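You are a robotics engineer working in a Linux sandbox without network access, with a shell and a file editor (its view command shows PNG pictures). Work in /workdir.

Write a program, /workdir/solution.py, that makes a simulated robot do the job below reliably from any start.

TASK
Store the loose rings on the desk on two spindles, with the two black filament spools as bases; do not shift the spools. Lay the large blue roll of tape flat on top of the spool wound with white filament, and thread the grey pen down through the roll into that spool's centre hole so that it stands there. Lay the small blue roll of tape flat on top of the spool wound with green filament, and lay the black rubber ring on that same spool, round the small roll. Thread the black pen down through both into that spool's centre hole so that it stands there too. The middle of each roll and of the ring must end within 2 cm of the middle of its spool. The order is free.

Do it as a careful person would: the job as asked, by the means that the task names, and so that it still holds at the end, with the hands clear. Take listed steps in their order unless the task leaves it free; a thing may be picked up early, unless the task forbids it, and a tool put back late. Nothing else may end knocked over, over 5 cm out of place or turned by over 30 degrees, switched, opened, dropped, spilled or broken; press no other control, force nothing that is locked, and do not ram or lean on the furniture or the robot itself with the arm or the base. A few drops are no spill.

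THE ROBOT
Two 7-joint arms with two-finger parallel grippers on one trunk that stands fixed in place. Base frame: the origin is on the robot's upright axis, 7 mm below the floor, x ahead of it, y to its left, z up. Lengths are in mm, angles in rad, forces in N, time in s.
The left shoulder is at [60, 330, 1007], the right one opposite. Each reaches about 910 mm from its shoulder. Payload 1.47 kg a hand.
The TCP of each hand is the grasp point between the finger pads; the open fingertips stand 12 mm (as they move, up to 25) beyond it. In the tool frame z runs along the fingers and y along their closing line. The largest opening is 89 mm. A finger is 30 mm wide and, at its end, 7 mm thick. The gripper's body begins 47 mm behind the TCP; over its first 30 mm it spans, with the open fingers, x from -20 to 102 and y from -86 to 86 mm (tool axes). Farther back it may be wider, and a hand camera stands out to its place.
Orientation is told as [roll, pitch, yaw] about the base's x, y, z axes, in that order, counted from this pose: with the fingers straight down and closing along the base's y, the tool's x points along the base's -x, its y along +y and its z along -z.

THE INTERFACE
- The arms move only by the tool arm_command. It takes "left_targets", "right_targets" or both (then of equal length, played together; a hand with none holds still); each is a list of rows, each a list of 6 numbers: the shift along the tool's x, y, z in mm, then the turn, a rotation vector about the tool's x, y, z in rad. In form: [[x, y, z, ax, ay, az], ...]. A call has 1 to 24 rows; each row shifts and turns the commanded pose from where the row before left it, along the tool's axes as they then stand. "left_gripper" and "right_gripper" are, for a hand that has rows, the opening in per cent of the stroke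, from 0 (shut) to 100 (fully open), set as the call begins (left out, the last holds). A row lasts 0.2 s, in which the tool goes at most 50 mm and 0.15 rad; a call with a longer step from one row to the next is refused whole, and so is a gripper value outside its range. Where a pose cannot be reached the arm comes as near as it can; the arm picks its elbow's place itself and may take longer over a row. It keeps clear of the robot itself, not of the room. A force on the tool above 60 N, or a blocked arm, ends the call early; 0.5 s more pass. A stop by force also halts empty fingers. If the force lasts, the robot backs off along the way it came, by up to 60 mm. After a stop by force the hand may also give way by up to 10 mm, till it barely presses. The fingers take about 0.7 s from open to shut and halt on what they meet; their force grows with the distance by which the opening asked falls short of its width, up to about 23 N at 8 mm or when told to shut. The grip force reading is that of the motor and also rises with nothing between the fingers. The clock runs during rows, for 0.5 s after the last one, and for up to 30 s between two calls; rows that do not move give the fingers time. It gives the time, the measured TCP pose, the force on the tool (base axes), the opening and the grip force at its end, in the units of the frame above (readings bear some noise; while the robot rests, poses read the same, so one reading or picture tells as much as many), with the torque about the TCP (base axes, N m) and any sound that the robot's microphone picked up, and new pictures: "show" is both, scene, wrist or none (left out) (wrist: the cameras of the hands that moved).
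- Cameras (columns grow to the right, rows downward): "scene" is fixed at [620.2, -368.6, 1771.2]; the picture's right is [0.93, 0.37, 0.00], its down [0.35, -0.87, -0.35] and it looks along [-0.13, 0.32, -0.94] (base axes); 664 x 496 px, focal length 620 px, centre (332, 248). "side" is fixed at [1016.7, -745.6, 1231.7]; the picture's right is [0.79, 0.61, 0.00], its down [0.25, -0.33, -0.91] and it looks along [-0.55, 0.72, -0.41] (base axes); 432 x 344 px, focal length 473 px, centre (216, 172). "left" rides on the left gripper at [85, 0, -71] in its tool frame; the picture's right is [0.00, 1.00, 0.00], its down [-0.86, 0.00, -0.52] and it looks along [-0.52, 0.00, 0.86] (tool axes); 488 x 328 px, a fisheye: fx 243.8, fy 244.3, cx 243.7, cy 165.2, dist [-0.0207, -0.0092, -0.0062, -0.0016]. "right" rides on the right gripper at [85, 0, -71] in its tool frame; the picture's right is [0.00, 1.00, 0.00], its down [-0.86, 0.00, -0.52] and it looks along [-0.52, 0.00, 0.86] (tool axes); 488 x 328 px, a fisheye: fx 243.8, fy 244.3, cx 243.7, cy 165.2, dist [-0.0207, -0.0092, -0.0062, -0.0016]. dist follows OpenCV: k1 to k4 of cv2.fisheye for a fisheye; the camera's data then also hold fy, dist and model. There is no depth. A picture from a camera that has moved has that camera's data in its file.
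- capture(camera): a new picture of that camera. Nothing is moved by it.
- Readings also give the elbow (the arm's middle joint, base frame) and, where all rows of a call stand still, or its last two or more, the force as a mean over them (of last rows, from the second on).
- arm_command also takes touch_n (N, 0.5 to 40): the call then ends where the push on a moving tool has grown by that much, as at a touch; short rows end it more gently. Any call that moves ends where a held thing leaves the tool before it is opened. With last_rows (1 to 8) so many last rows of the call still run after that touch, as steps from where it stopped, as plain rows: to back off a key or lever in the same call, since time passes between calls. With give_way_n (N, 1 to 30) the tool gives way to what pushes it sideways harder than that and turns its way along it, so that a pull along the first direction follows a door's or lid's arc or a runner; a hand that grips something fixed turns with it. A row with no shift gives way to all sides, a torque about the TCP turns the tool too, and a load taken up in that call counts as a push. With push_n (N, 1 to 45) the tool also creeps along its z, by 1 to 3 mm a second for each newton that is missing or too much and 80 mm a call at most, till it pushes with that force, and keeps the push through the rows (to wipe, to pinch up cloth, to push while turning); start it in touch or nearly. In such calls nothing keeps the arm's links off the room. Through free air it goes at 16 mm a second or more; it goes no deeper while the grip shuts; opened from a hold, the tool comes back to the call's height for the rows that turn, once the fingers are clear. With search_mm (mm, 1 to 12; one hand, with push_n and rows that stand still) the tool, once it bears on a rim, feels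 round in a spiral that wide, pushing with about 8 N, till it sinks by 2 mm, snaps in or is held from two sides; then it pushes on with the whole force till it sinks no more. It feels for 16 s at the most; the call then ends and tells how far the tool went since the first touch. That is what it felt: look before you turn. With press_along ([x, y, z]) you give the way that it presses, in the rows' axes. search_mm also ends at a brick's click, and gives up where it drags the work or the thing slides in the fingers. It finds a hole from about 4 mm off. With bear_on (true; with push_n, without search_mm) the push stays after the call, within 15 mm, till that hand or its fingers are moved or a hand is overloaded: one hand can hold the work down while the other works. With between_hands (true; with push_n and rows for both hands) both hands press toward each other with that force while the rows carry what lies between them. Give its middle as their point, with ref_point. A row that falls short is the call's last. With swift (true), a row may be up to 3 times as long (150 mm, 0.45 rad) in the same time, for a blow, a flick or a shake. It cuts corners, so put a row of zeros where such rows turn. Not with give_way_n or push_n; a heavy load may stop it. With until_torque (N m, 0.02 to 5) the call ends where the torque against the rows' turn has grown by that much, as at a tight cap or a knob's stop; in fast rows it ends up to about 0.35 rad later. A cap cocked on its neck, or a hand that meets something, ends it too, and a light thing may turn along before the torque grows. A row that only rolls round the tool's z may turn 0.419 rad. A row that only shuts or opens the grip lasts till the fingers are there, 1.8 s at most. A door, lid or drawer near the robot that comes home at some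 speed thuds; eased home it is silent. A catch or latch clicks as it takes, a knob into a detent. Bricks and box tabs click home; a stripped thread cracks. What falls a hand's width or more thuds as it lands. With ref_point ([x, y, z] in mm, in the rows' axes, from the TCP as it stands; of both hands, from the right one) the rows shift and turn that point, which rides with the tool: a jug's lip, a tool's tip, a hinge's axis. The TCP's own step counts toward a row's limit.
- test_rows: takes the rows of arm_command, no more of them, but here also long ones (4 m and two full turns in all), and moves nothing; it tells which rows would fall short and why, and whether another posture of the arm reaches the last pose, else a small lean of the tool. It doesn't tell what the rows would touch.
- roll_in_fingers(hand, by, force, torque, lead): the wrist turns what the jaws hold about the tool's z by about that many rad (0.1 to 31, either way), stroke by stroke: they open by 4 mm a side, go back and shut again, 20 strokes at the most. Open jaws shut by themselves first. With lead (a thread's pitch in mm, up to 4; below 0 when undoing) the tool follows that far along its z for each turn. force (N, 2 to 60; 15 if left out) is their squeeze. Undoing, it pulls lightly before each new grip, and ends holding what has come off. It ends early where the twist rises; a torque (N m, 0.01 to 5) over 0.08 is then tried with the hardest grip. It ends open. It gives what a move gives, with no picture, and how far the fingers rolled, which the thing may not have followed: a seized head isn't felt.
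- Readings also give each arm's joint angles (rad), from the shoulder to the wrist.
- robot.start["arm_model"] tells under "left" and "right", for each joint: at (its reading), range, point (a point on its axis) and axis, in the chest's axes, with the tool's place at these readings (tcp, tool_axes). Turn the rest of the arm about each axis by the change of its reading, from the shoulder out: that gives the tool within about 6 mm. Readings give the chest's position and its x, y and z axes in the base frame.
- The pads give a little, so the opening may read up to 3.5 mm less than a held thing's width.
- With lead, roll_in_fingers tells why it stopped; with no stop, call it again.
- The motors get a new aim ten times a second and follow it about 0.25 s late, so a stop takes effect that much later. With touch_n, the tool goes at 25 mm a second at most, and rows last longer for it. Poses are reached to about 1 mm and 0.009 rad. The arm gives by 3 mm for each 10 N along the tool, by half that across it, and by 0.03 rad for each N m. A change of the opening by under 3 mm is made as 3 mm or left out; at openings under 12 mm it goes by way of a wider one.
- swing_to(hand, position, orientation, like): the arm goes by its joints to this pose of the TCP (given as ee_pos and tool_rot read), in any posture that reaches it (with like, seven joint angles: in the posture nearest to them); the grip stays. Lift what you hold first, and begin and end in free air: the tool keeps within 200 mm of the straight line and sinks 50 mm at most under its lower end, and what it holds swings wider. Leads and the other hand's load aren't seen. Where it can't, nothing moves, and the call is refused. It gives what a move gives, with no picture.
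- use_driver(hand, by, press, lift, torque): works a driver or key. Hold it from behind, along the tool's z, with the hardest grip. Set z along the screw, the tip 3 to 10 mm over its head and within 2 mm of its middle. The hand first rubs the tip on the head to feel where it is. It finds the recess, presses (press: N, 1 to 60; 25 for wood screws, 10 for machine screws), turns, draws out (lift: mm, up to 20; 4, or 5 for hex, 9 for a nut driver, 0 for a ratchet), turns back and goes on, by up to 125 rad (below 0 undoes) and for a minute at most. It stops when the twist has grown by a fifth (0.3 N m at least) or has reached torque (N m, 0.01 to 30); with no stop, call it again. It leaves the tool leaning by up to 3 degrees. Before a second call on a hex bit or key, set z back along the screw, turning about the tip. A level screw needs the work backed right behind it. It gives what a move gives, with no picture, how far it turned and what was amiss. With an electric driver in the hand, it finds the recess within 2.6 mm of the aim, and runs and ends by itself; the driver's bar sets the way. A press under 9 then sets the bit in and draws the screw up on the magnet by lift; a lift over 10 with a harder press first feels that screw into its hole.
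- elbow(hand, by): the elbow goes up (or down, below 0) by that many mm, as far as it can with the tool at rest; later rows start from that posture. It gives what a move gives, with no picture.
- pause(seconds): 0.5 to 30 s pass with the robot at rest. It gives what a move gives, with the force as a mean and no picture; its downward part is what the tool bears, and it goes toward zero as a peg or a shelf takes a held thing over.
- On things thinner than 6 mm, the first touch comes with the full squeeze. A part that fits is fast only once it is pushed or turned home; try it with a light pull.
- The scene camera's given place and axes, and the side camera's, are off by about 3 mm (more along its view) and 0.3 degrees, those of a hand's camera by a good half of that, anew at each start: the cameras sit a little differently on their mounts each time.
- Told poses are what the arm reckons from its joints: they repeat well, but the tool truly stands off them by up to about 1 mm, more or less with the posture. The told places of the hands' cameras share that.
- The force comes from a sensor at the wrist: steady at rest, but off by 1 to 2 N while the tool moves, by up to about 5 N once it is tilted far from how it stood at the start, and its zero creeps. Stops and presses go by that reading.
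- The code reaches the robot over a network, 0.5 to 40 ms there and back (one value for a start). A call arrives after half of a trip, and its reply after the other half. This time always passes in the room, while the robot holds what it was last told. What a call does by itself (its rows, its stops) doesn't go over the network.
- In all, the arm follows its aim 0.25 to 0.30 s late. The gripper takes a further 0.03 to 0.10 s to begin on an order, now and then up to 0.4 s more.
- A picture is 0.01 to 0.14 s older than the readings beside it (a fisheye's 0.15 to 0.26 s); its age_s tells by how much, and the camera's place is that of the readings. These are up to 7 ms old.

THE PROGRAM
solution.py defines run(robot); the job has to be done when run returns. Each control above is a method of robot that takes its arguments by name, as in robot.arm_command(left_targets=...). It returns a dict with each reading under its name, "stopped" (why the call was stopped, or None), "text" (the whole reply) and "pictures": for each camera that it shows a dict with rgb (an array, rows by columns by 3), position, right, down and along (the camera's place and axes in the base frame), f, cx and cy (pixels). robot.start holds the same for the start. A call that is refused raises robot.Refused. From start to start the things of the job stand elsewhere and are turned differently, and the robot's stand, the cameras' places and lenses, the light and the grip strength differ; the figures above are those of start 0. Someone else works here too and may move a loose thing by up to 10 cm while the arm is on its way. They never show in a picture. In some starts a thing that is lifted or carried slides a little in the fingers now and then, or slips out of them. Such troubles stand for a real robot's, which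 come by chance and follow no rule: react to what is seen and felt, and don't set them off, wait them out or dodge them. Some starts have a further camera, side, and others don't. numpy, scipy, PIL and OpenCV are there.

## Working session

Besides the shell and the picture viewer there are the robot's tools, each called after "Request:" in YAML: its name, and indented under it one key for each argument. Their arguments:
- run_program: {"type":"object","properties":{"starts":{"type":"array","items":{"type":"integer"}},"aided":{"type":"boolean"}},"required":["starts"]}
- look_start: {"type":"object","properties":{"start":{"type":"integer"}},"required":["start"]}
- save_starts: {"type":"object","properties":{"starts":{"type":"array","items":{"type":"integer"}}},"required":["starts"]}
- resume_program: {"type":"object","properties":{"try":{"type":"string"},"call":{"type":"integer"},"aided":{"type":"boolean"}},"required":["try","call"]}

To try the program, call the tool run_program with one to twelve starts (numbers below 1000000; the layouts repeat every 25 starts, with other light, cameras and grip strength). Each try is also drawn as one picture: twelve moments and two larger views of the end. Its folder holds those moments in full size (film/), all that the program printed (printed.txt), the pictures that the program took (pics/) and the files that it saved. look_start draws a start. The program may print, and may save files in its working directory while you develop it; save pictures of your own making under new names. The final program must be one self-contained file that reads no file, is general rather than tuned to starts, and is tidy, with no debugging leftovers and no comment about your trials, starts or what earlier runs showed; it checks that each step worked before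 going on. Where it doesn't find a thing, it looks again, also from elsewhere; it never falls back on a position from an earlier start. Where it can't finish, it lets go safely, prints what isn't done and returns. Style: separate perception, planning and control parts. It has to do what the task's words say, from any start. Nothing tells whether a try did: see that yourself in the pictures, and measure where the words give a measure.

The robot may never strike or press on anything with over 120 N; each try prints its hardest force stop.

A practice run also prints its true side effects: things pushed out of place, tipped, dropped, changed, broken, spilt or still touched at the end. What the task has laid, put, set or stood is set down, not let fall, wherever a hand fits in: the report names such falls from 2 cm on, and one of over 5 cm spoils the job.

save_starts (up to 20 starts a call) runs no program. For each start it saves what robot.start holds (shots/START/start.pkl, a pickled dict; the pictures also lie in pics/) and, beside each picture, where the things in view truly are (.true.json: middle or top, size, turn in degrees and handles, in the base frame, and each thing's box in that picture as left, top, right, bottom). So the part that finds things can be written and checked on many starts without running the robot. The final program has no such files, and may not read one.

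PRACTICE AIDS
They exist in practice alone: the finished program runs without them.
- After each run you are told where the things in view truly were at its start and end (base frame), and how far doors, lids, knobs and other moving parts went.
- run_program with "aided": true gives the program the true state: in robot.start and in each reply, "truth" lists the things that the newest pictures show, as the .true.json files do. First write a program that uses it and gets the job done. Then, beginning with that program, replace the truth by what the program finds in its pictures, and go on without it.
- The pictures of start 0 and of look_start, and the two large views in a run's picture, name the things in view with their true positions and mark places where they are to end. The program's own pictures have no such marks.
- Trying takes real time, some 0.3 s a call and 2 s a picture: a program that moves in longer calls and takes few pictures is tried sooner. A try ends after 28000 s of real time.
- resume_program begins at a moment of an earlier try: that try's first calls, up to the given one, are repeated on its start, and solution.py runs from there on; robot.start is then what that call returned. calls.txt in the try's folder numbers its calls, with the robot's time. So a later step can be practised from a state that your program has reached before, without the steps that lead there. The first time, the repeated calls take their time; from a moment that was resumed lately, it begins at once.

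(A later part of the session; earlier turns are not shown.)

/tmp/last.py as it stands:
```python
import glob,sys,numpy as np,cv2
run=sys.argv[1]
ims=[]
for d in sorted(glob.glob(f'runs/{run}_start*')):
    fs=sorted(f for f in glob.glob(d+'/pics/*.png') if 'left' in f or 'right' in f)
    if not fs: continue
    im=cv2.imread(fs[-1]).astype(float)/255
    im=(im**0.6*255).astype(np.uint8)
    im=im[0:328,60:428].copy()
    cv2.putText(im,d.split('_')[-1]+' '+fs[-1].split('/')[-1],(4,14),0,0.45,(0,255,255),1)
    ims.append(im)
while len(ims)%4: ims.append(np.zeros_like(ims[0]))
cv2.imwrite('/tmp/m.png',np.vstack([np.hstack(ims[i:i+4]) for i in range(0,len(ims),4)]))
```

Request:
run_program:
  starts: [313,314,315,316,317,318,319,320,321,322,323,324]

```text
start 313: the program ran to its end; ended at 292 s after 192 calls; force stops 0; side effects: none; picture: runs/054_start313/film.png
truly, at the start (base frame, mm): masking tape middle [634.0, 30.0, 756.0], turned -92.0 degrees; filament spool middle [513.0, -133.0, 763.0], turned 137.0 degrees; pen middle [519.0, 77.0, 748.0], turned -151.0 degrees; insulating tape middle [375.0, -76.0, 753.0], turned -32.0 degrees; filament spool middle [644.0, -322.0, 763.0], turned 87.0 degrees; ball stand middle [792.0, -194.0, 753.0], turned 52.0 degrees; pen middle [447.0, -243.0, 748.0], turned -78.0 degrees; keyboard esc key middle [710.0, -430.0, 758.0], slid to -0.0 (shut 0.0, open 3.0); keyboard letter z key middle [734.0, -427.0, 758.0], slid to -0.0 (shut 0.0, open 3.0); keyboard letter a key middle [744.0, -409.0, 758.0], slid to -0.0 (shut 0.0, open 3.0); keyboard letter x key middle [746.0, -442.0, 758.0], slid to -0.0 (shut 0.0, open 3.0); keyboard letter s key middle [757.0, -424.0, 758.0], slid to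 -0.0 (shut 0.0, open 3.0); keyboard letter q key middle [756.0, -392.0, 758.0], slid to -0.0 (shut 0.0, open 3.0); keyboard letter c key middle [758.0, -457.0, 758.0], slid to -0.0 (shut 0.0, open 3.0); keyboard letter d key middle [769.0, -439.0, 758.0], slid to -0.0 (shut 0.0, open 3.0); keyboard letter w key middle [768.0, -407.0, 758.0], slid to -0.0 (shut 0.0, open 3.0)
truly, at the end (base frame, mm): masking tape middle [513.0, -132.0, 796.0], turned -122.0 degrees; filament spool middle [513.0, -133.0, 763.0], turned 137.0 degrees; pen middle [514.0, -132.0, 813.0], turned 20.0 degrees; insulating tape middle [642.0, -322.0, 793.0], turned -75.0 degrees; filament spool middle [644.0, -322.0, 763.0], turned 87.0 degrees; ball stand middle [639.0, -316.0, 793.0], turned 16.0 degrees; pen middle [643.0, -323.0, 813.0], turned 173.0 degrees; flannel shirt middle [427.0, 552.0, 1443.0], turned -49.0 degrees
truly, parts that move: keyboard esc key slides from 0 (shut) to 3 (open) mm: -0 at the start, -0 to -0 on the way, -0 at the end; keyboard letter z key slides from 0 (shut) to 3 (open) mm: -0 at the start, -0 to -0 on the way, -0 at the end; keyboard letter a key slides from 0 (shut) to 3 (open) mm: -0 at the start, -0 to -0 on the way, -0 at the end; keyboard letter x key slides from 0 (shut) to 3 (open) mm: -0 at the start, -0 to -0 on the way, -0 at the end; keyboard letter s key slides from 0 (shut) to 3 (open) mm: -0 at the start, -0 to -0 on the way, -0 at the end; keyboard letter q key slides from 0 (shut) to 3 (open) mm: -0 at the start, -0 to -0 on the way, -0 at the end; keyboard letter c key slides from 0 (shut) to 3 (open) mm: -0 at the start, -0 to -0 on the way, -0 at the end; keyboard letter d key slides from 0 (shut) to 3 (open) mm: -0 at the start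, -0 to -0 on the way, -0 at the end

start 314: the program ran to its end; ended at 281 s after 184 calls; force stops 0; side effects: none; picture: runs/054_start314/film.png
truly, at the start (base frame, mm): masking tape middle [678.0, 235.0, 751.0], turned -24.0 degrees; filament spool middle [488.0, 155.0, 759.0], turned -25.0 degrees; pen middle [379.0, -26.0, 743.0], turned -135.0 degrees; insulating tape middle [368.0, 55.0, 748.0], turned 65.0 degrees; filament spool middle [573.0, -111.0, 759.0], turned -96.0 degrees; ball stand middle [809.0, 4.0, 749.0], turned -146.0 degrees; pen middle [469.0, -227.0, 743.0], turned -58.0 degrees; keyboard esc key middle [694.0, -308.0, 754.0], slid to -0.0 (shut 0.0, open 3.0); keyboard letter z key middle [717.0, -303.0, 754.0], slid to -0.0 (shut 0.0, open 3.0); keyboard letter a key middle [726.0, -284.0, 754.0], slid to -0.0 (shut 0.0, open 3.0); keyboard letter q key middle [736.0, -266.0, 754.0], slid to -0.0 (shut 0.0, open 3.0); keyboard one key middle [744.0, -247.0, 754.0], slid to -0.0 (shut 0.0, open 3.0); keyboard letter x key middle [731.0, -317.0, 754.0], slid to -0.0 (shut 0.0, open 3.0); keyboard letter s key middle [739.0, -298.0, 754.0], slid to -0.0 (shut 0.0, open 3.0); keyboard letter w key middle [749.0, -280.0, 754.0], slid to -0.0 (shut 0.0, open 3.0); keyboard two key middle [758.0, -261.0, 754.0], slid to -0.0 (shut 0.0, open 3.0)
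truly, at the end (base frame, mm): masking tape middle [487.0, 156.0, 791.0], turned -39.0 degrees; filament spool middle [488.0, 155.0, 759.0], turned -25.0 degrees; pen middle [486.0, 155.0, 809.0], turned -170.0 degrees; insulating tape middle [573.0, -110.0, 788.0], turned 40.0 degrees; filament spool middle [574.0, -111.0, 759.0], turned -96.0 degrees; ball stand middle [569.0, -116.0, 789.0], turned -56.0 degrees; pen middle [572.0, -110.0, 809.0], turned -120.0 degrees; flannel shirt middle [315.0, 640.0, 1438.0], turned -43.0 degrees
truly, parts that move: keyboard esc key slides from 0 (shut) to 3 (open) mm: -0 at the start, -0 to -0 on the way, -0 at the end; keyboard letter z key slides from 0 (shut) to 3 (open) mm: -0 at the start, -0 to -0 on the way, -0 at the end; keyboard letter a key slides from 0 (shut) to 3 (open) mm: -0 at the start, -0 to -0 on the way, -0 at the end; keyboard letter q key slides from 0 (shut) to 3 (open) mm: -0 at the start, -0 to -0 on the way, -0 at the end; keyboard one key slides from 0 (shut) to 3 (open) mm: -0 at the start, -0 to -0 on the way, -0 at the end; keyboard letter x key slides from 0 (shut) to 3 (open) mm: -0 at the start, -0 to -0 on the way, -0 at the end; keyboard letter s key slides from 0 (shut) to 3 (open) mm: -0 at the start, -0 to -0 on the way, -0 at the end; keyboard letter w key slides from 0 (shut) to 3 (open) mm: -0 at the start, -0 to -0 on the way, -0 at the end

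start 315: the program ran to its end; ended at 299 s after 194 calls; force stops 0; side effects: none; picture: runs/054_start315/film.png
truly, at the start (base frame, mm): masking tape middle [715.0, 155.0, 743.0], turned 32.0 degrees; filament spool middle [563.0, -44.0, 750.0], turned 126.0 degrees; pen middle [378.0, -30.0, 735.0], turned -37.0 degrees; insulating tape middle [524.0, 141.0, 740.0], turned 22.0 degrees; filament spool middle [676.0, -236.0, 750.0], turned -152.0 degrees; ball stand middle [829.0, -80.0, 740.0], turned 46.0 degrees; pen middle [464.0, -199.0, 735.0], turned -33.0 degrees; flannel shirt middle [437.0, 626.0, 1430.0], turned -49.0 degrees; keyboard esc key middle [724.0, -354.0, 745.0], slid to -0.0 (shut 0.0, open 3.0); keyboard letter z key middle [748.0, -351.0, 745.0], slid to -0.0 (shut 0.0, open 3.0); keyboard letter a key middle [758.0, -333.0, 745.0], slid to -0.0 (shut 0.0, open 3.0); keyboard letter q key middle [770.0, -316.0, 745.0], slid to -0.0 (shut 0.0, open 3.0); keyboard letter x key middle [760.0, -367.0, 745.0], slid to -0.0 (shut 0.0, open 3.0); keyboard letter s key middle [770.0, -348.0, 745.0], slid to -0.0 (shut 0.0, open 3.0); keyboard one key middle [780.0, -298.0, 745.0], slid to -0.0 (shut 0.0, open 3.0); keyboard letter w key middle [782.0, -332.0, 745.0], slid to -0.0 (shut 0.0, open 3.0)
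truly, at the end (base frame, mm): masking tape middle [561.0, -46.0, 783.0], turned 14.0 degrees; filament spool middle [563.0, -44.0, 750.0], turned 126.0 degrees; pen middle [569.0, -45.0, 800.0], turned -97.0 degrees; insulating tape middle [675.0, -235.0, 780.0], turned -23.0 degrees; filament spool middle [676.0, -236.0, 750.0], turned -152.0 degrees; ball stand middle [669.0, -241.0, 780.0], turned 128.0 degrees; pen middle [678.0, -236.0, 800.0], turned -105.0 degrees; flannel shirt middle [437.0, 626.0, 1430.0], turned -49.0 degrees
truly, parts that move: keyboard esc key slides from 0 (shut) to 3 (open) mm: -0 at the start, -0 to -0 on the way, -0 at the end; keyboard letter z key slides from 0 (shut) to 3 (open) mm: -0 at the start, -0 to -0 on the way, -0 at the end; keyboard letter a key slides from 0 (shut) to 3 (open) mm: -0 at the start, -0 to -0 on the way, -0 at the end; keyboard letter q key slides from 0 (shut) to 3 (open) mm: -0 at the start, -0 to -0 on the way, -0 at the end; keyboard letter x key slides from 0 (shut) to 3 (open) mm: -0 at the start, -0 to -0 on the way, -0 at the end; keyboard letter s key slides from 0 (shut) to 3 (open) mm: -0 at the start, -0 to -0 on the way, -0 at the end; keyboard one key slides from 0 (shut) to 3 (open) mm: -0 at the start, -0 to -0 on the way, -0 at the end; keyboard letter w key slides from 0 (shut) to 3 (open) mm: -0 at the start, -0 to -0 on the way, -0 at the end

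start 316: the program ran to its end; ended at 298 s after 199 calls; force stops 0; side effects: none; picture: runs/054_start316/film.png
truly, at the start (base frame, mm): masking tape middle [692.0, 153.0, 758.0], turned 39.0 degrees; filament spool middle [596.0, -75.0, 765.0], turned 134.0 degrees; pen middle [464.0, 19.0, 750.0], turned 13.0 degrees; insulating tape middle [559.0, 115.0, 755.0], turned -32.0 degrees; filament spool middle [669.0, -209.0, 765.0], turned -127.0 degrees; ball stand middle [894.0, -40.0, 755.0], turned 39.0 degrees; pen middle [558.0, -284.0, 750.0], turned -61.0 degrees
truly, at the end (base frame, mm): masking tape middle [598.0, -75.0, 798.0], turned 26.0 degrees; filament spool middle [596.0, -75.0, 765.0], turned 134.0 degrees; pen middle [596.0, -75.0, 815.0], turned 150.0 degrees; insulating tape middle [668.0, -209.0, 795.0], turned -71.0 degrees; filament spool middle [669.0, -210.0, 765.0], turned -126.0 degrees; ball stand middle [661.0, -210.0, 795.0], turned 16.0 degrees; pen middle [668.0, -205.0, 815.0], turned -79.0 degrees; flannel shirt middle [411.0, 604.0, 1445.0], turned -46.0 degrees
truly, parts that move: keyboard esc key slides from 0 (shut) to 3 (open) mm: -0 at the start, -0 to -0 on the way, -0 at the end; keyboard letter a key slides from 0 (shut) to 3 (open) mm: -0 at the start, -0 to -0 on the way, -0 at the end; keyboard letter q key slides from 0 (shut) to 3 (open) mm: -0 at the start, -0 to -0 on the way, -0 at the end; keyboard one key slides from 0 (shut) to 3 (open) mm: -0 at the start, -0 to -0 on the way, -0 at the end; keyboard letter z key slides from 0 (shut) to 3 (open) mm: -0 at the start, -0 to -0 on the way, -0 at the end; keyboard letter s key slides from 0 (shut) to 3 (open) mm: -0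 at the start, -0 to -0 on the way, -0 at the end; keyboard letter w key slides from 0 (shut) to 3 (open) mm: -0 at the start, -0 to -0 on the way, -0 at the end; keyboard two key slides from 0 (shut) to 3 (open) mm: -0 at the start, -0 to -0 on the way, -0 at the end

start 317: the program ran to its end; ended at 287 s after 193 calls; force stops 0; side effects: none; picture: runs/054_start317/film.png
truly, at the start (base frame, mm): masking tape middle [413.0, 609.0, 757.0], turned 13.0 degrees; filament spool middle [535.0, 419.0, 765.0], turned -7.0 degrees; pen middle [454.0, 288.0, 749.0], turned -149.0 degrees; insulating tape middle [344.0, 376.0, 754.0], turned 106.0 degrees; filament spool middle [685.0, 175.0, 765.0], turned 158.0 degrees; ball stand middle [743.0, 569.0, 755.0], turned 12.0 degrees; pen middle [445.0, 170.0, 749.0], turned -161.0 degrees; rubber stress toy middle [596.0, 568.0, 771.0], turned -7.0 degrees
truly, at the end (base frame, mm): masking tape middle [538.0, 418.0, 797.0], turned -5.0 degrees; filament spool middle [535.0, 419.0, 765.0], turned -7.0 degrees; pen middle [535.0, 418.0, 815.0], turned 0.0 degrees; insulating tape middle [683.0, 173.0, 794.0], turned 86.0 degrees; filament spool middle [685.0, 175.0, 765.0], turned 158.0 degrees; ball stand middle [675.0, 172.0, 795.0], turned -23.0 degrees; pen middle [686.0, 175.0, 815.0], turned -66.0 degrees; flannel shirt middle [-44.0, 741.0, 1444.0], turned -7.0 degrees
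truly, parts that move: keyboard esc key slides from 0 (shut) to 3 (open) mm: -0 at the start, -0 to -0 on the way, -0 at the end; keyboard letter a key slides from 0 (shut) to 3 (open) mm: -0 at the start, -0 to -0 on the way, -0 at the end; keyboard letter q key slides from 0 (shut) to 3 (open) mm: -0 at the start, -0 to -0 on the way, -0 at the end; keyboard one key slides from 0 (shut) to 3 (open) mm: -0 at the start, -0 to -0 on the way, -0 at the end; keyboard letter z key slides from 0 (shut) to 3 (open) mm: -0 at the start, -0 to -0 on the way, -0 at the end; keyboard letter s key slides from 0 (shut) to 3 (open) mm: -0 at the start, -0 to -0 on the way, -0 at the end; keyboard letter w key slides from 0 (shut) to 3 (open) mm: -0 at the start, -0 to -0 on the way, -0 at the end; keyboard two key slides from 0 (shut) to 3 (open) mm: -0 at the start, -0 to -0 on the way, -0 at the end

start 318: the program ran to its end; ended at 297 s after 198 calls; force stops 0; side effects: none; picture: runs/054_start318/film.png
truly, at the start (base frame, mm): masking tape middle [638.0, 309.0, 751.0], turned 57.0 degrees; filament spool middle [620.0, 54.0, 758.0], turned 54.0 degrees; pen middle [395.0, -16.0, 743.0], turned 81.0 degrees; insulating tape middle [497.0, 194.0, 748.0], turned -38.0 degrees; filament spool middle [668.0, -167.0, 758.0], turned -40.0 degrees; ball stand middle [862.0, 82.0, 748.0], turned -48.0 degrees; pen middle [496.0, -162.0, 743.0], turned -18.0 degrees; rubber stress toy middle [771.0, 158.0, 764.0], turned -44.0 degrees; keyboard esc key middle [730.0, -271.0, 753.0], slid to -0.0 (shut 0.0, open 3.0); keyboard letter z key middle [754.0, -266.0, 753.0], slid to -0.0 (shut 0.0, open 3.0); keyboard letter a key middle [763.0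, -247.0, 753.0], slid to -0.0 (shut 0.0, open 3.0); keyboard letter q key middle [773.0, -229.0, 753.0], slid to -0.0 (shut 0.0, open 3.0); keyboard one key middle [782.0, -210.0, 753.0], slid to -0.0 (shut 0.0, open 3.0); keyboard letter x key middle [767.0, -280.0, 753.0], slid to -0.0 (shut 0.0, open 3.0)
truly, at the end (base frame, mm): masking tape middle [622.0, 51.0, 791.0], turned 38.0 degrees; filament spool middle [620.0, 54.0, 758.0], turned 54.0 degrees; pen middle [622.0, 54.0, 808.0], turned -100.0 degrees; insulating tape middle [666.0, -167.0, 788.0], turned -73.0 degrees; filament spool middle [668.0, -167.0, 758.0], turned -40.0 degrees; ball stand middle [662.0, -163.0, 788.0], turned -129.0 degrees; pen middle [667.0, -167.0, 808.0], turned 30.0 degrees; flannel shirt middle [366.0, 684.0, 1438.0], turned -44.0 degrees
truly, parts that move: keyboard esc key slides from 0 (shut) to 3 (open) mm: -0 at the start, -0 to -0 on the way, -0 at the end; keyboard letter z key slides from 0 (shut) to 3 (open) mm: -0 at the start, -0 to -0 on the way, -0 at the end; keyboard letter a key slides from 0 (shut) to 3 (open) mm: -0 at the start, -0 to -0 on the way, -0 at the end; keyboard letter q key slides from 0 (shut) to 3 (open) mm: -0 at the start, -0 to -0 on the way, -0 at the end; keyboard one key slides from 0 (shut) to 3 (open) mm: -0 at the start, -0 to -0 on the way, -0 at the end; keyboard letter x key slides from 0 (shut) to 3 (open) mm: -0 at the start, -0 to -0 on the way, -0 at the end; keyboard two key slides from 0 (shut) to 3 (open) mm: -0 at the start, -0 to -0 on the way, -0 at the end; keyboard letter w key slides from 0 (shut) to 3 (open) mm: -0 at the start, -0 to -0 on the way, -0 at the end

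start 319: the program ran to its end; ended at 414 s after 266 calls; force stops 0; side effects: none; picture: runs/054_start319/film.png
truly, at the start (base frame, mm): masking tape middle [470.0, 639.0, 761.0], turned -40.0 degrees; filament spool middle [536.0, 399.0, 768.0], turned -5.0 degrees; pen middle [305.0, 280.0, 753.0], turned 77.0 degrees; insulating tape middle [425.0, 475.0, 758.0], turned 103.0 degrees; filament spool middle [689.0, 310.0, 768.0], turned 31.0 degrees; ball stand middle [718.0, 522.0, 758.0], turned -5.0 degrees; pen middle [504.0, 194.0, 753.0], turned -176.0 degrees; rubber stress toy middle [590.0, 595.0, 774.0], turned -5.0 degrees
truly, at the end (base frame, mm): masking tape middle [534.0, 398.0, 801.0], turned -68.0 degrees; filament spool middle [536.0, 399.0, 768.0], turned -5.0 degrees; pen middle [534.0, 400.0, 818.0], turned -86.0 degrees; insulating tape middle [689.0, 311.0, 798.0], turned 86.0 degrees; filament spool middle [689.0, 310.0, 768.0], turned 31.0 degrees; ball stand middle [684.0, 304.0, 798.0], turned -16.0 degrees; pen middle [690.0, 310.0, 819.0], turned 142.0 degrees; flannel shirt middle [-54.0, 754.0, 1448.0], turned -6.0 degrees
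truly, parts that move: keyboard one key slides from 0 (shut) to 3 (open) mm: -0 at the start, -0 to -0 on the way, -0 at the end; keyboard letter q key slides from 0 (shut) to 3 (open) mm: -0 at the start, -0 to -0 on the way, -0 at the end; keyboard letter a key slides from 0 (shut) to 3 (open) mm: -0 at the start, -0 to -0 on the way, -0 at the end; keyboard two key slides from 0 (shut) to 3 (open) mm: -0 at the start, -0 to -0 on the way, -0 at the end; keyboard esc key slides from 0 (shut) to 3 (open) mm: -0 at the start, -0 to -0 on the way, -0 at the end; keyboard letter w key slides from 0 (shut) to 3 (open) mm: -0 at the start, -0 to -0 on the way, -0 at the end; keyboard letter z key slides from 0 (shut) to 3 (open) mm: -0 at the start, -0 to -0 on the way, -0 at the end; keyboard letter s key slides from 0 (shut) to 3 (open) mm: -0 at the start, -0 to -0 on the way, -0 at the end
Setback: the small roll slipped.
Setback: the grey pen slipped.

start 320: the program ran to its end; ended at 296 s after 190 calls; force stops 0; side effects: none; picture: runs/054_start320/film.png
truly, at the start (base frame, mm): masking tape middle [554.0, 207.0, 760.0], turned -145.0 degrees; filament spool middle [566.0, 3.0, 768.0], turned -47.0 degrees; pen middle [483.0, 123.0, 752.0], turned 117.0 degrees; insulating tape middle [450.0, -56.0, 757.0], turned 23.0 degrees; filament spool middle [622.0, -160.0, 768.0], turned 25.0 degrees; ball stand middle [794.0, -49.0, 758.0], turned -47.0 degrees; pen middle [547.0, -293.0, 752.0], turned -17.0 degrees; keyboard esc key middle [685.0, -336.0, 763.0], slid to -0.0 (shut 0.0, open 3.0); rubber stress toy middle [745.0, 90.0, 774.0], turned -47.0 degrees; keyboard letter z key middle [708.0, -332.0, 763.0], slid to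 -0.0 (shut 0.0, open 3.0); keyboard letter a key middle [718.0, -314.0, 763.0], slid to -0.0 (shut 0.0, open 3.0); keyboard letter q key middle [729.0, -297.0, 763.0], slid to -0.0 (shut 0.0, open 3.0); keyboard one key middle [739.0, -278.0, 763.0], slid to -0.0 (shut 0.0, open 3.0); keyboard letter x key middle [721.0, -347.0, 763.0], slid to -0.0 (shut 0.0, open 3.0); keyboard letter s key middle [731.0, -329.0, 763.0], slid to -0.0 (shut 0.0, open 3.0)
truly, at the end (base frame, mm): masking tape middle [565.0, 1.0, 800.0], turned -159.0 degrees; filament spool middle [566.0, 3.0, 768.0], turned -47.0 degrees; pen middle [566.0, 3.0, 818.0], turned -92.0 degrees; insulating tape middle [621.0, -159.0, 797.0], turned 8.0 degrees; filament spool middle [622.0, -160.0, 768.0], turned 25.0 degrees; ball stand middle [622.0, -151.0, 798.0], turned 143.0 degrees; pen middle [622.0, -159.0, 818.0], turned 30.0 degrees; flannel shirt middle [364.0, 634.0, 1447.0], turned -47.0 degrees
truly, parts that move: keyboard esc key slides from 0 (shut) to 3 (open) mm: -0 at the start, -0 to -0 on the way, -0 at the end; keyboard letter z key slides from 0 (shut) to 3 (open) mm: -0 at the start, -0 to -0 on the way, -0 at the end; keyboard letter a key slides from 0 (shut) to 3 (open) mm: -0 at the start, -0 to -0 on the way, -0 at the end; keyboard letter q key slides from 0 (shut) to 3 (open) mm: -0 at the start, -0 to -0 on the way, -0 at the end; keyboard one key slides from 0 (shut) to 3 (open) mm: -0 at the start, -0 to -0 on the way, -0 at the end; keyboard letter x key slides from 0 (shut) to 3 (open) mm: -0 at the start, -0 to -0 on the way, -0 at the end; keyboard letter s key slides from 0 (shut) to 3 (open) mm: -0 at the start, -0 to -0 on the way, -0 at the end; keyboard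 two key slides from 0 (shut) to 3 (open) mm: -0 at the start, -0 to -0 on the way, -0 at the end

start 321: the program ran to its end; ended at 299 s after 202 calls; force stops 0; side effects: none; picture: runs/054_start321/film.png
truly, at the start (base frame, mm): masking tape middle [718.0, 205.0, 744.0], turned -42.0 degrees; filament spool middle [654.0, 36.0, 752.0], turned -127.0 degrees; pen middle [402.0, 48.0, 736.0], turned -127.0 degrees; insulating tape middle [552.0, 94.0, 741.0], turned 139.0 degrees; filament spool middle [693.0, -140.0, 752.0], turned 43.0 degrees; ball stand middle [837.0, -11.0, 742.0], turned -42.0 degrees; pen middle [540.0, -203.0, 736.0], turned 157.0 degrees; flannel shirt middle [357.0, 638.0, 1431.0], turned -42.0 degrees
truly, at the end (base frame, mm): masking tape middle [652.0, 36.0, 784.0], turned -61.0 degrees; filament spool middle [654.0, 36.0, 752.0], turned -127.0 degrees; pen middle [655.0, 36.0, 802.0], turned 100.0 degrees; insulating tape middle [692.0, -139.0, 781.0], turned 109.0 degrees; filament spool middle [693.0, -140.0, 752.0], turned 43.0 degrees; ball stand middle [697.0, -135.0, 782.0], turned -137.0 degrees; pen middle [693.0, -139.0, 802.0], turned 144.0 degrees; flannel shirt middle [357.0, 638.0, 1431.0], turned -42.0 degrees
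truly, parts that move: keyboard one key slides from 0 (shut) to 3 (open) mm: -0 at the start, -0 to -0 on the way, -0 at the end; keyboard letter q key slides from 0 (shut) to 3 (open) mm: -0 at the start, -0 to -0 on the way, -0 at the end; keyboard esc key slides from 0 (shut) to 3 (open) mm: -0 at the start, -0 to -0 on the way, -0 at the end; keyboard letter a key slides from 0 (shut) to 3 (open) mm: -0 at the start, -0 to -0 on the way, -0 at the end; keyboard letter z key slides from 0 (shut) to 3 (open) mm: -0 at the start, -0 to -0 on the way, -0 at the end; keyboard two key slides from 0 (shut) to 3 (open) mm: -0 at the start, -0 to -0 on the way, -0 at the end; keyboard letter w key slides from 0 (shut) to 3 (open) mm: -0 at the start, -0 to -0 on the way, -0 at the end; keyboard letter s key slides from 0 (shut) to 3 (open) mm: -0 at the start, -0 to -0 on the way, -0 at the end

start 322: the program ran to its end; ended at 281 s after 186 calls; force stops 0; side effects: none; picture: runs/054_start322/film.png
truly, at the start (base frame, mm): masking tape middle [564.0, 364.0, 745.0], turned -38.0 degrees; filament spool middle [549.0, 68.0, 753.0], turned -58.0 degrees; pen middle [322.0, 1.0, 737.0], turned -46.0 degrees; insulating tape middle [381.0, 121.0, 742.0], turned -51.0 degrees; filament spool middle [638.0, -150.0, 753.0], turned -115.0 degrees; ball stand middle [815.0, 104.0, 743.0], turned -38.0 degrees; pen middle [441.0, -113.0, 737.0], turned 21.0 degrees; rubber stress toy middle [711.0, 189.0, 759.0], turned -38.0 degrees
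truly, at the end (base frame, mm): masking tape middle [549.0, 66.0, 785.0], turned -67.0 degrees; filament spool middle [549.0, 68.0, 753.0], turned -58.0 degrees; pen middle [544.0, 69.0, 803.0], turned 160.0 degrees; insulating tape middle [636.0, -149.0, 782.0], turned -86.0 degrees; filament spool middle [638.0, -150.0, 753.0], turned -115.0 degrees; ball stand middle [634.0, -139.0, 783.0], turned -102.0 degrees; pen middle [635.0, -150.0, 803.0], turned -90.0 degrees; flannel shirt middle [256.0, 671.0, 1432.0], turned -38.0 degrees
truly, parts that move: keyboard esc key slides from 0 (shut) to 3 (open) mm: -0 at the start, -0 to -0 on the way, -0 at the end; keyboard letter a key slides from 0 (shut) to 3 (open) mm: -0 at the start, -0 to -0 on the way, -0 at the end; keyboard letter z key slides from 0 (shut) to 3 (open) mm: -0 at the start, -0 to -0 on the way, -0 at the end; keyboard letter q key slides from 0 (shut) to 3 (open) mm: -0 at the start, -0 to -0 on the way, -0 at the end; keyboard one key slides from 0 (shut) to 3 (open) mm: -0 at the start, -0 to -0 on the way, -0 at the end; keyboard letter s key slides from 0 (shut) to 3 (open) mm: -0 at the start, -0 to -0 on the way, -0 at the end; keyboard letter w key slides from 0 (shut) to 3 (open) mm: -0 at the start, -0 to -0 on the way, -0 at the end; keyboard letter x key slides from 0 (shut) to 3 (open) mm: -0 at the start, -0 to -0 on the way, -0 at the end

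start 323: the program ran to its end; ended at 285 s after 185 calls; force stops 0; side effects: none; picture: runs/054_start323/film.png
truly, at the start (base frame, mm): masking tape middle [652.0, 164.0, 748.0], turned -136.0 degrees; filament spool middle [617.0, -43.0, 755.0], turned 172.0 degrees; pen middle [401.0, -70.0, 740.0], turned -164.0 degrees; insulating tape middle [566.0, 91.0, 745.0], turned -61.0 degrees; filament spool middle [681.0, -224.0, 755.0], turned 19.0 degrees; ball stand middle [816.0, -105.0, 745.0], turned -49.0 degrees; pen middle [389.0, -194.0, 740.0], turned -53.0 degrees; rubber stress toy middle [772.0, 36.0, 761.0], turned -49.0 degrees
truly, at the end (base frame, mm): masking tape middle [616.0, -41.0, 788.0], turned -156.0 degrees; filament spool middle [617.0, -43.0, 755.0], turned 172.0 degrees; pen middle [618.0, -43.0, 805.0], turned 20.0 degrees; insulating tape middle [683.0, -223.0, 785.0], turned -95.0 degrees; filament spool middle [681.0, -224.0, 755.0], turned 19.0 degrees; ball stand middle [675.0, -226.0, 785.0], turned -2.0 degrees; pen middle [684.0, -225.0, 805.0], turned -50.0 degrees; flannel shirt middle [414.0, 594.0, 1435.0], turned -49.0 degrees
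truly, parts that move: keyboard one key slides from 0 (shut) to 3 (open) mm: -0 at the start, -0 to -0 on the way, -0 at the end; keyboard letter q key slides from 0 (shut) to 3 (open) mm: -0 at the start, -0 to -0 on the way, -0 at the end; keyboard letter a key slides from 0 (shut) to 3 (open) mm: -0 at the start, -0 to -0 on the way, -0 at the end; keyboard two key slides from 0 (shut) to 3 (open) mm: -0 at the start, -0 to -0 on the way, -0 at the end; keyboard esc key slides from 0 (shut) to 3 (open) mm: -0 at the start, -0 to -0 on the way, -0 at the end; keyboard letter w key slides from 0 (shut) to 3 (open) mm: -0 at the start, -0 to -0 on the way, -0 at the end; keyboard letter z key slides from 0 (shut) to 3 (open) mm: -0 at the start, -0 to -0 on the way, -0 at the end; keyboard letter s key slides from 0 (shut) to 3 (open) mm: -0 at the start, -0 to -0 on the way, -0 at the end

start 324: the program ran to its end; ended at 279 s after 184 calls; force stops 0; side effects: none; picture: runs/054_start324/film.png
truly, at the start (base frame, mm): masking tape middle [634.0, 179.0, 754.0], turned -64.0 degrees; filament spool middle [613.0, 0.0, 761.0], turned -40.0 degrees; pen middle [449.0, -128.0, 746.0], turned 171.0 degrees; insulating tape middle [533.0, 80.0, 751.0], turned 160.0 degrees; filament spool middle [699.0, -163.0, 761.0], turned -40.0 degrees; ball stand middle [799.0, -23.0, 751.0], turned -47.0 degrees; pen middle [567.0, -226.0, 746.0], turned -76.0 degrees; flannel shirt middle [328.0, 627.0, 1441.0], turned -40.0 degrees; keyboard esc key middle [758.0, -300.0, 756.0], slid to -0.0 (shut 0.0, open 3.0); keyboard letter z key middle [781.0, -294.0, 756.0], slid to -0.0 (shut 0.0, open 3.0); keyboard letter a key middle [788.0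, -274.0, 756.0], slid to -0.0 (shut 0.0, open 3.0); keyboard letter q key middle [797.0, -256.0, 756.0], slid to -0.0 (shut 0.0, open 3.0); keyboard letter x key middle [795.0, -307.0, 756.0], slid to -0.0 (shut 0.0, open 3.0); keyboard letter s key middle [802.0, -287.0, 756.0], slid to -0.0 (shut 0.0, open 3.0); keyboard one key middle [805.0, -236.0, 756.0], slid to -0.0 (shut 0.0, open 3.0); keyboard letter w key middle [811.0, -269.0, 756.0], slid to -0.0 (shut 0.0, open 3.0)
truly, at the end (base frame, mm): masking tape middle [612.0, 0.0, 794.0], turned -82.0 degrees; filament spool middle [613.0, 0.0, 761.0], turned -40.0 degrees; pen middle [614.0, 0.0, 811.0], turned 174.0 degrees; insulating tape middle [697.0, -161.0, 791.0], turned 130.0 degrees; filament spool middle [699.0, -163.0, 761.0], turned -40.0 degrees; ball stand middle [705.0, -156.0, 791.0], turned -154.0 degrees; pen middle [697.0, -161.0, 811.0], turned -40.0 degrees; flannel shirt middle [328.0, 627.0, 1441.0], turned -40.0 degrees
truly, parts that move: keyboard esc key slides from 0 (shut) to 3 (open) mm: -0 at the start, -0 to -0 on the way, -0 at the end; keyboard letter z key slides from 0 (shut) to 3 (open) mm: -0 at the start, -0 to -0 on the way, -0 at the end; keyboard letter a key slides from 0 (shut) to 3 (open) mm: -0 at the start, -0 to -0 on the way, -0 at the end; keyboard letter q key slides from 0 (shut) to 3 (open) mm: -0 at the start, -0 to -0 on the way, -0 at the end; keyboard letter x key slides from 0 (shut) to 3 (open) mm: -0 at the start, -0 to -0 on the way, -0 at the end; keyboard letter s key slides from 0 (shut) to 3 (open) mm: -0 at the start, -0 to -0 on the way, -0 at the end; keyboard one key slides from 0 (shut) to 3 (open) mm: -0 at the start, -0 to -0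 on the way, -0 at the end; keyboard letter w key slides from 0 (shut) to 3 (open) mm: -0 at the start, -0 to -0 on the way, -0 at the end
```

```bash
cd /workdir && cmp solution.py dev/final_v4.py && echo same && wc -l solution.py && python /tmp/last.py 054 && ls -la /tmp/m.png
```

```text
same
1915 solution.py
-rw-r--r-- 1 agent agent 2284548 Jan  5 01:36 /tmp/m.png
```

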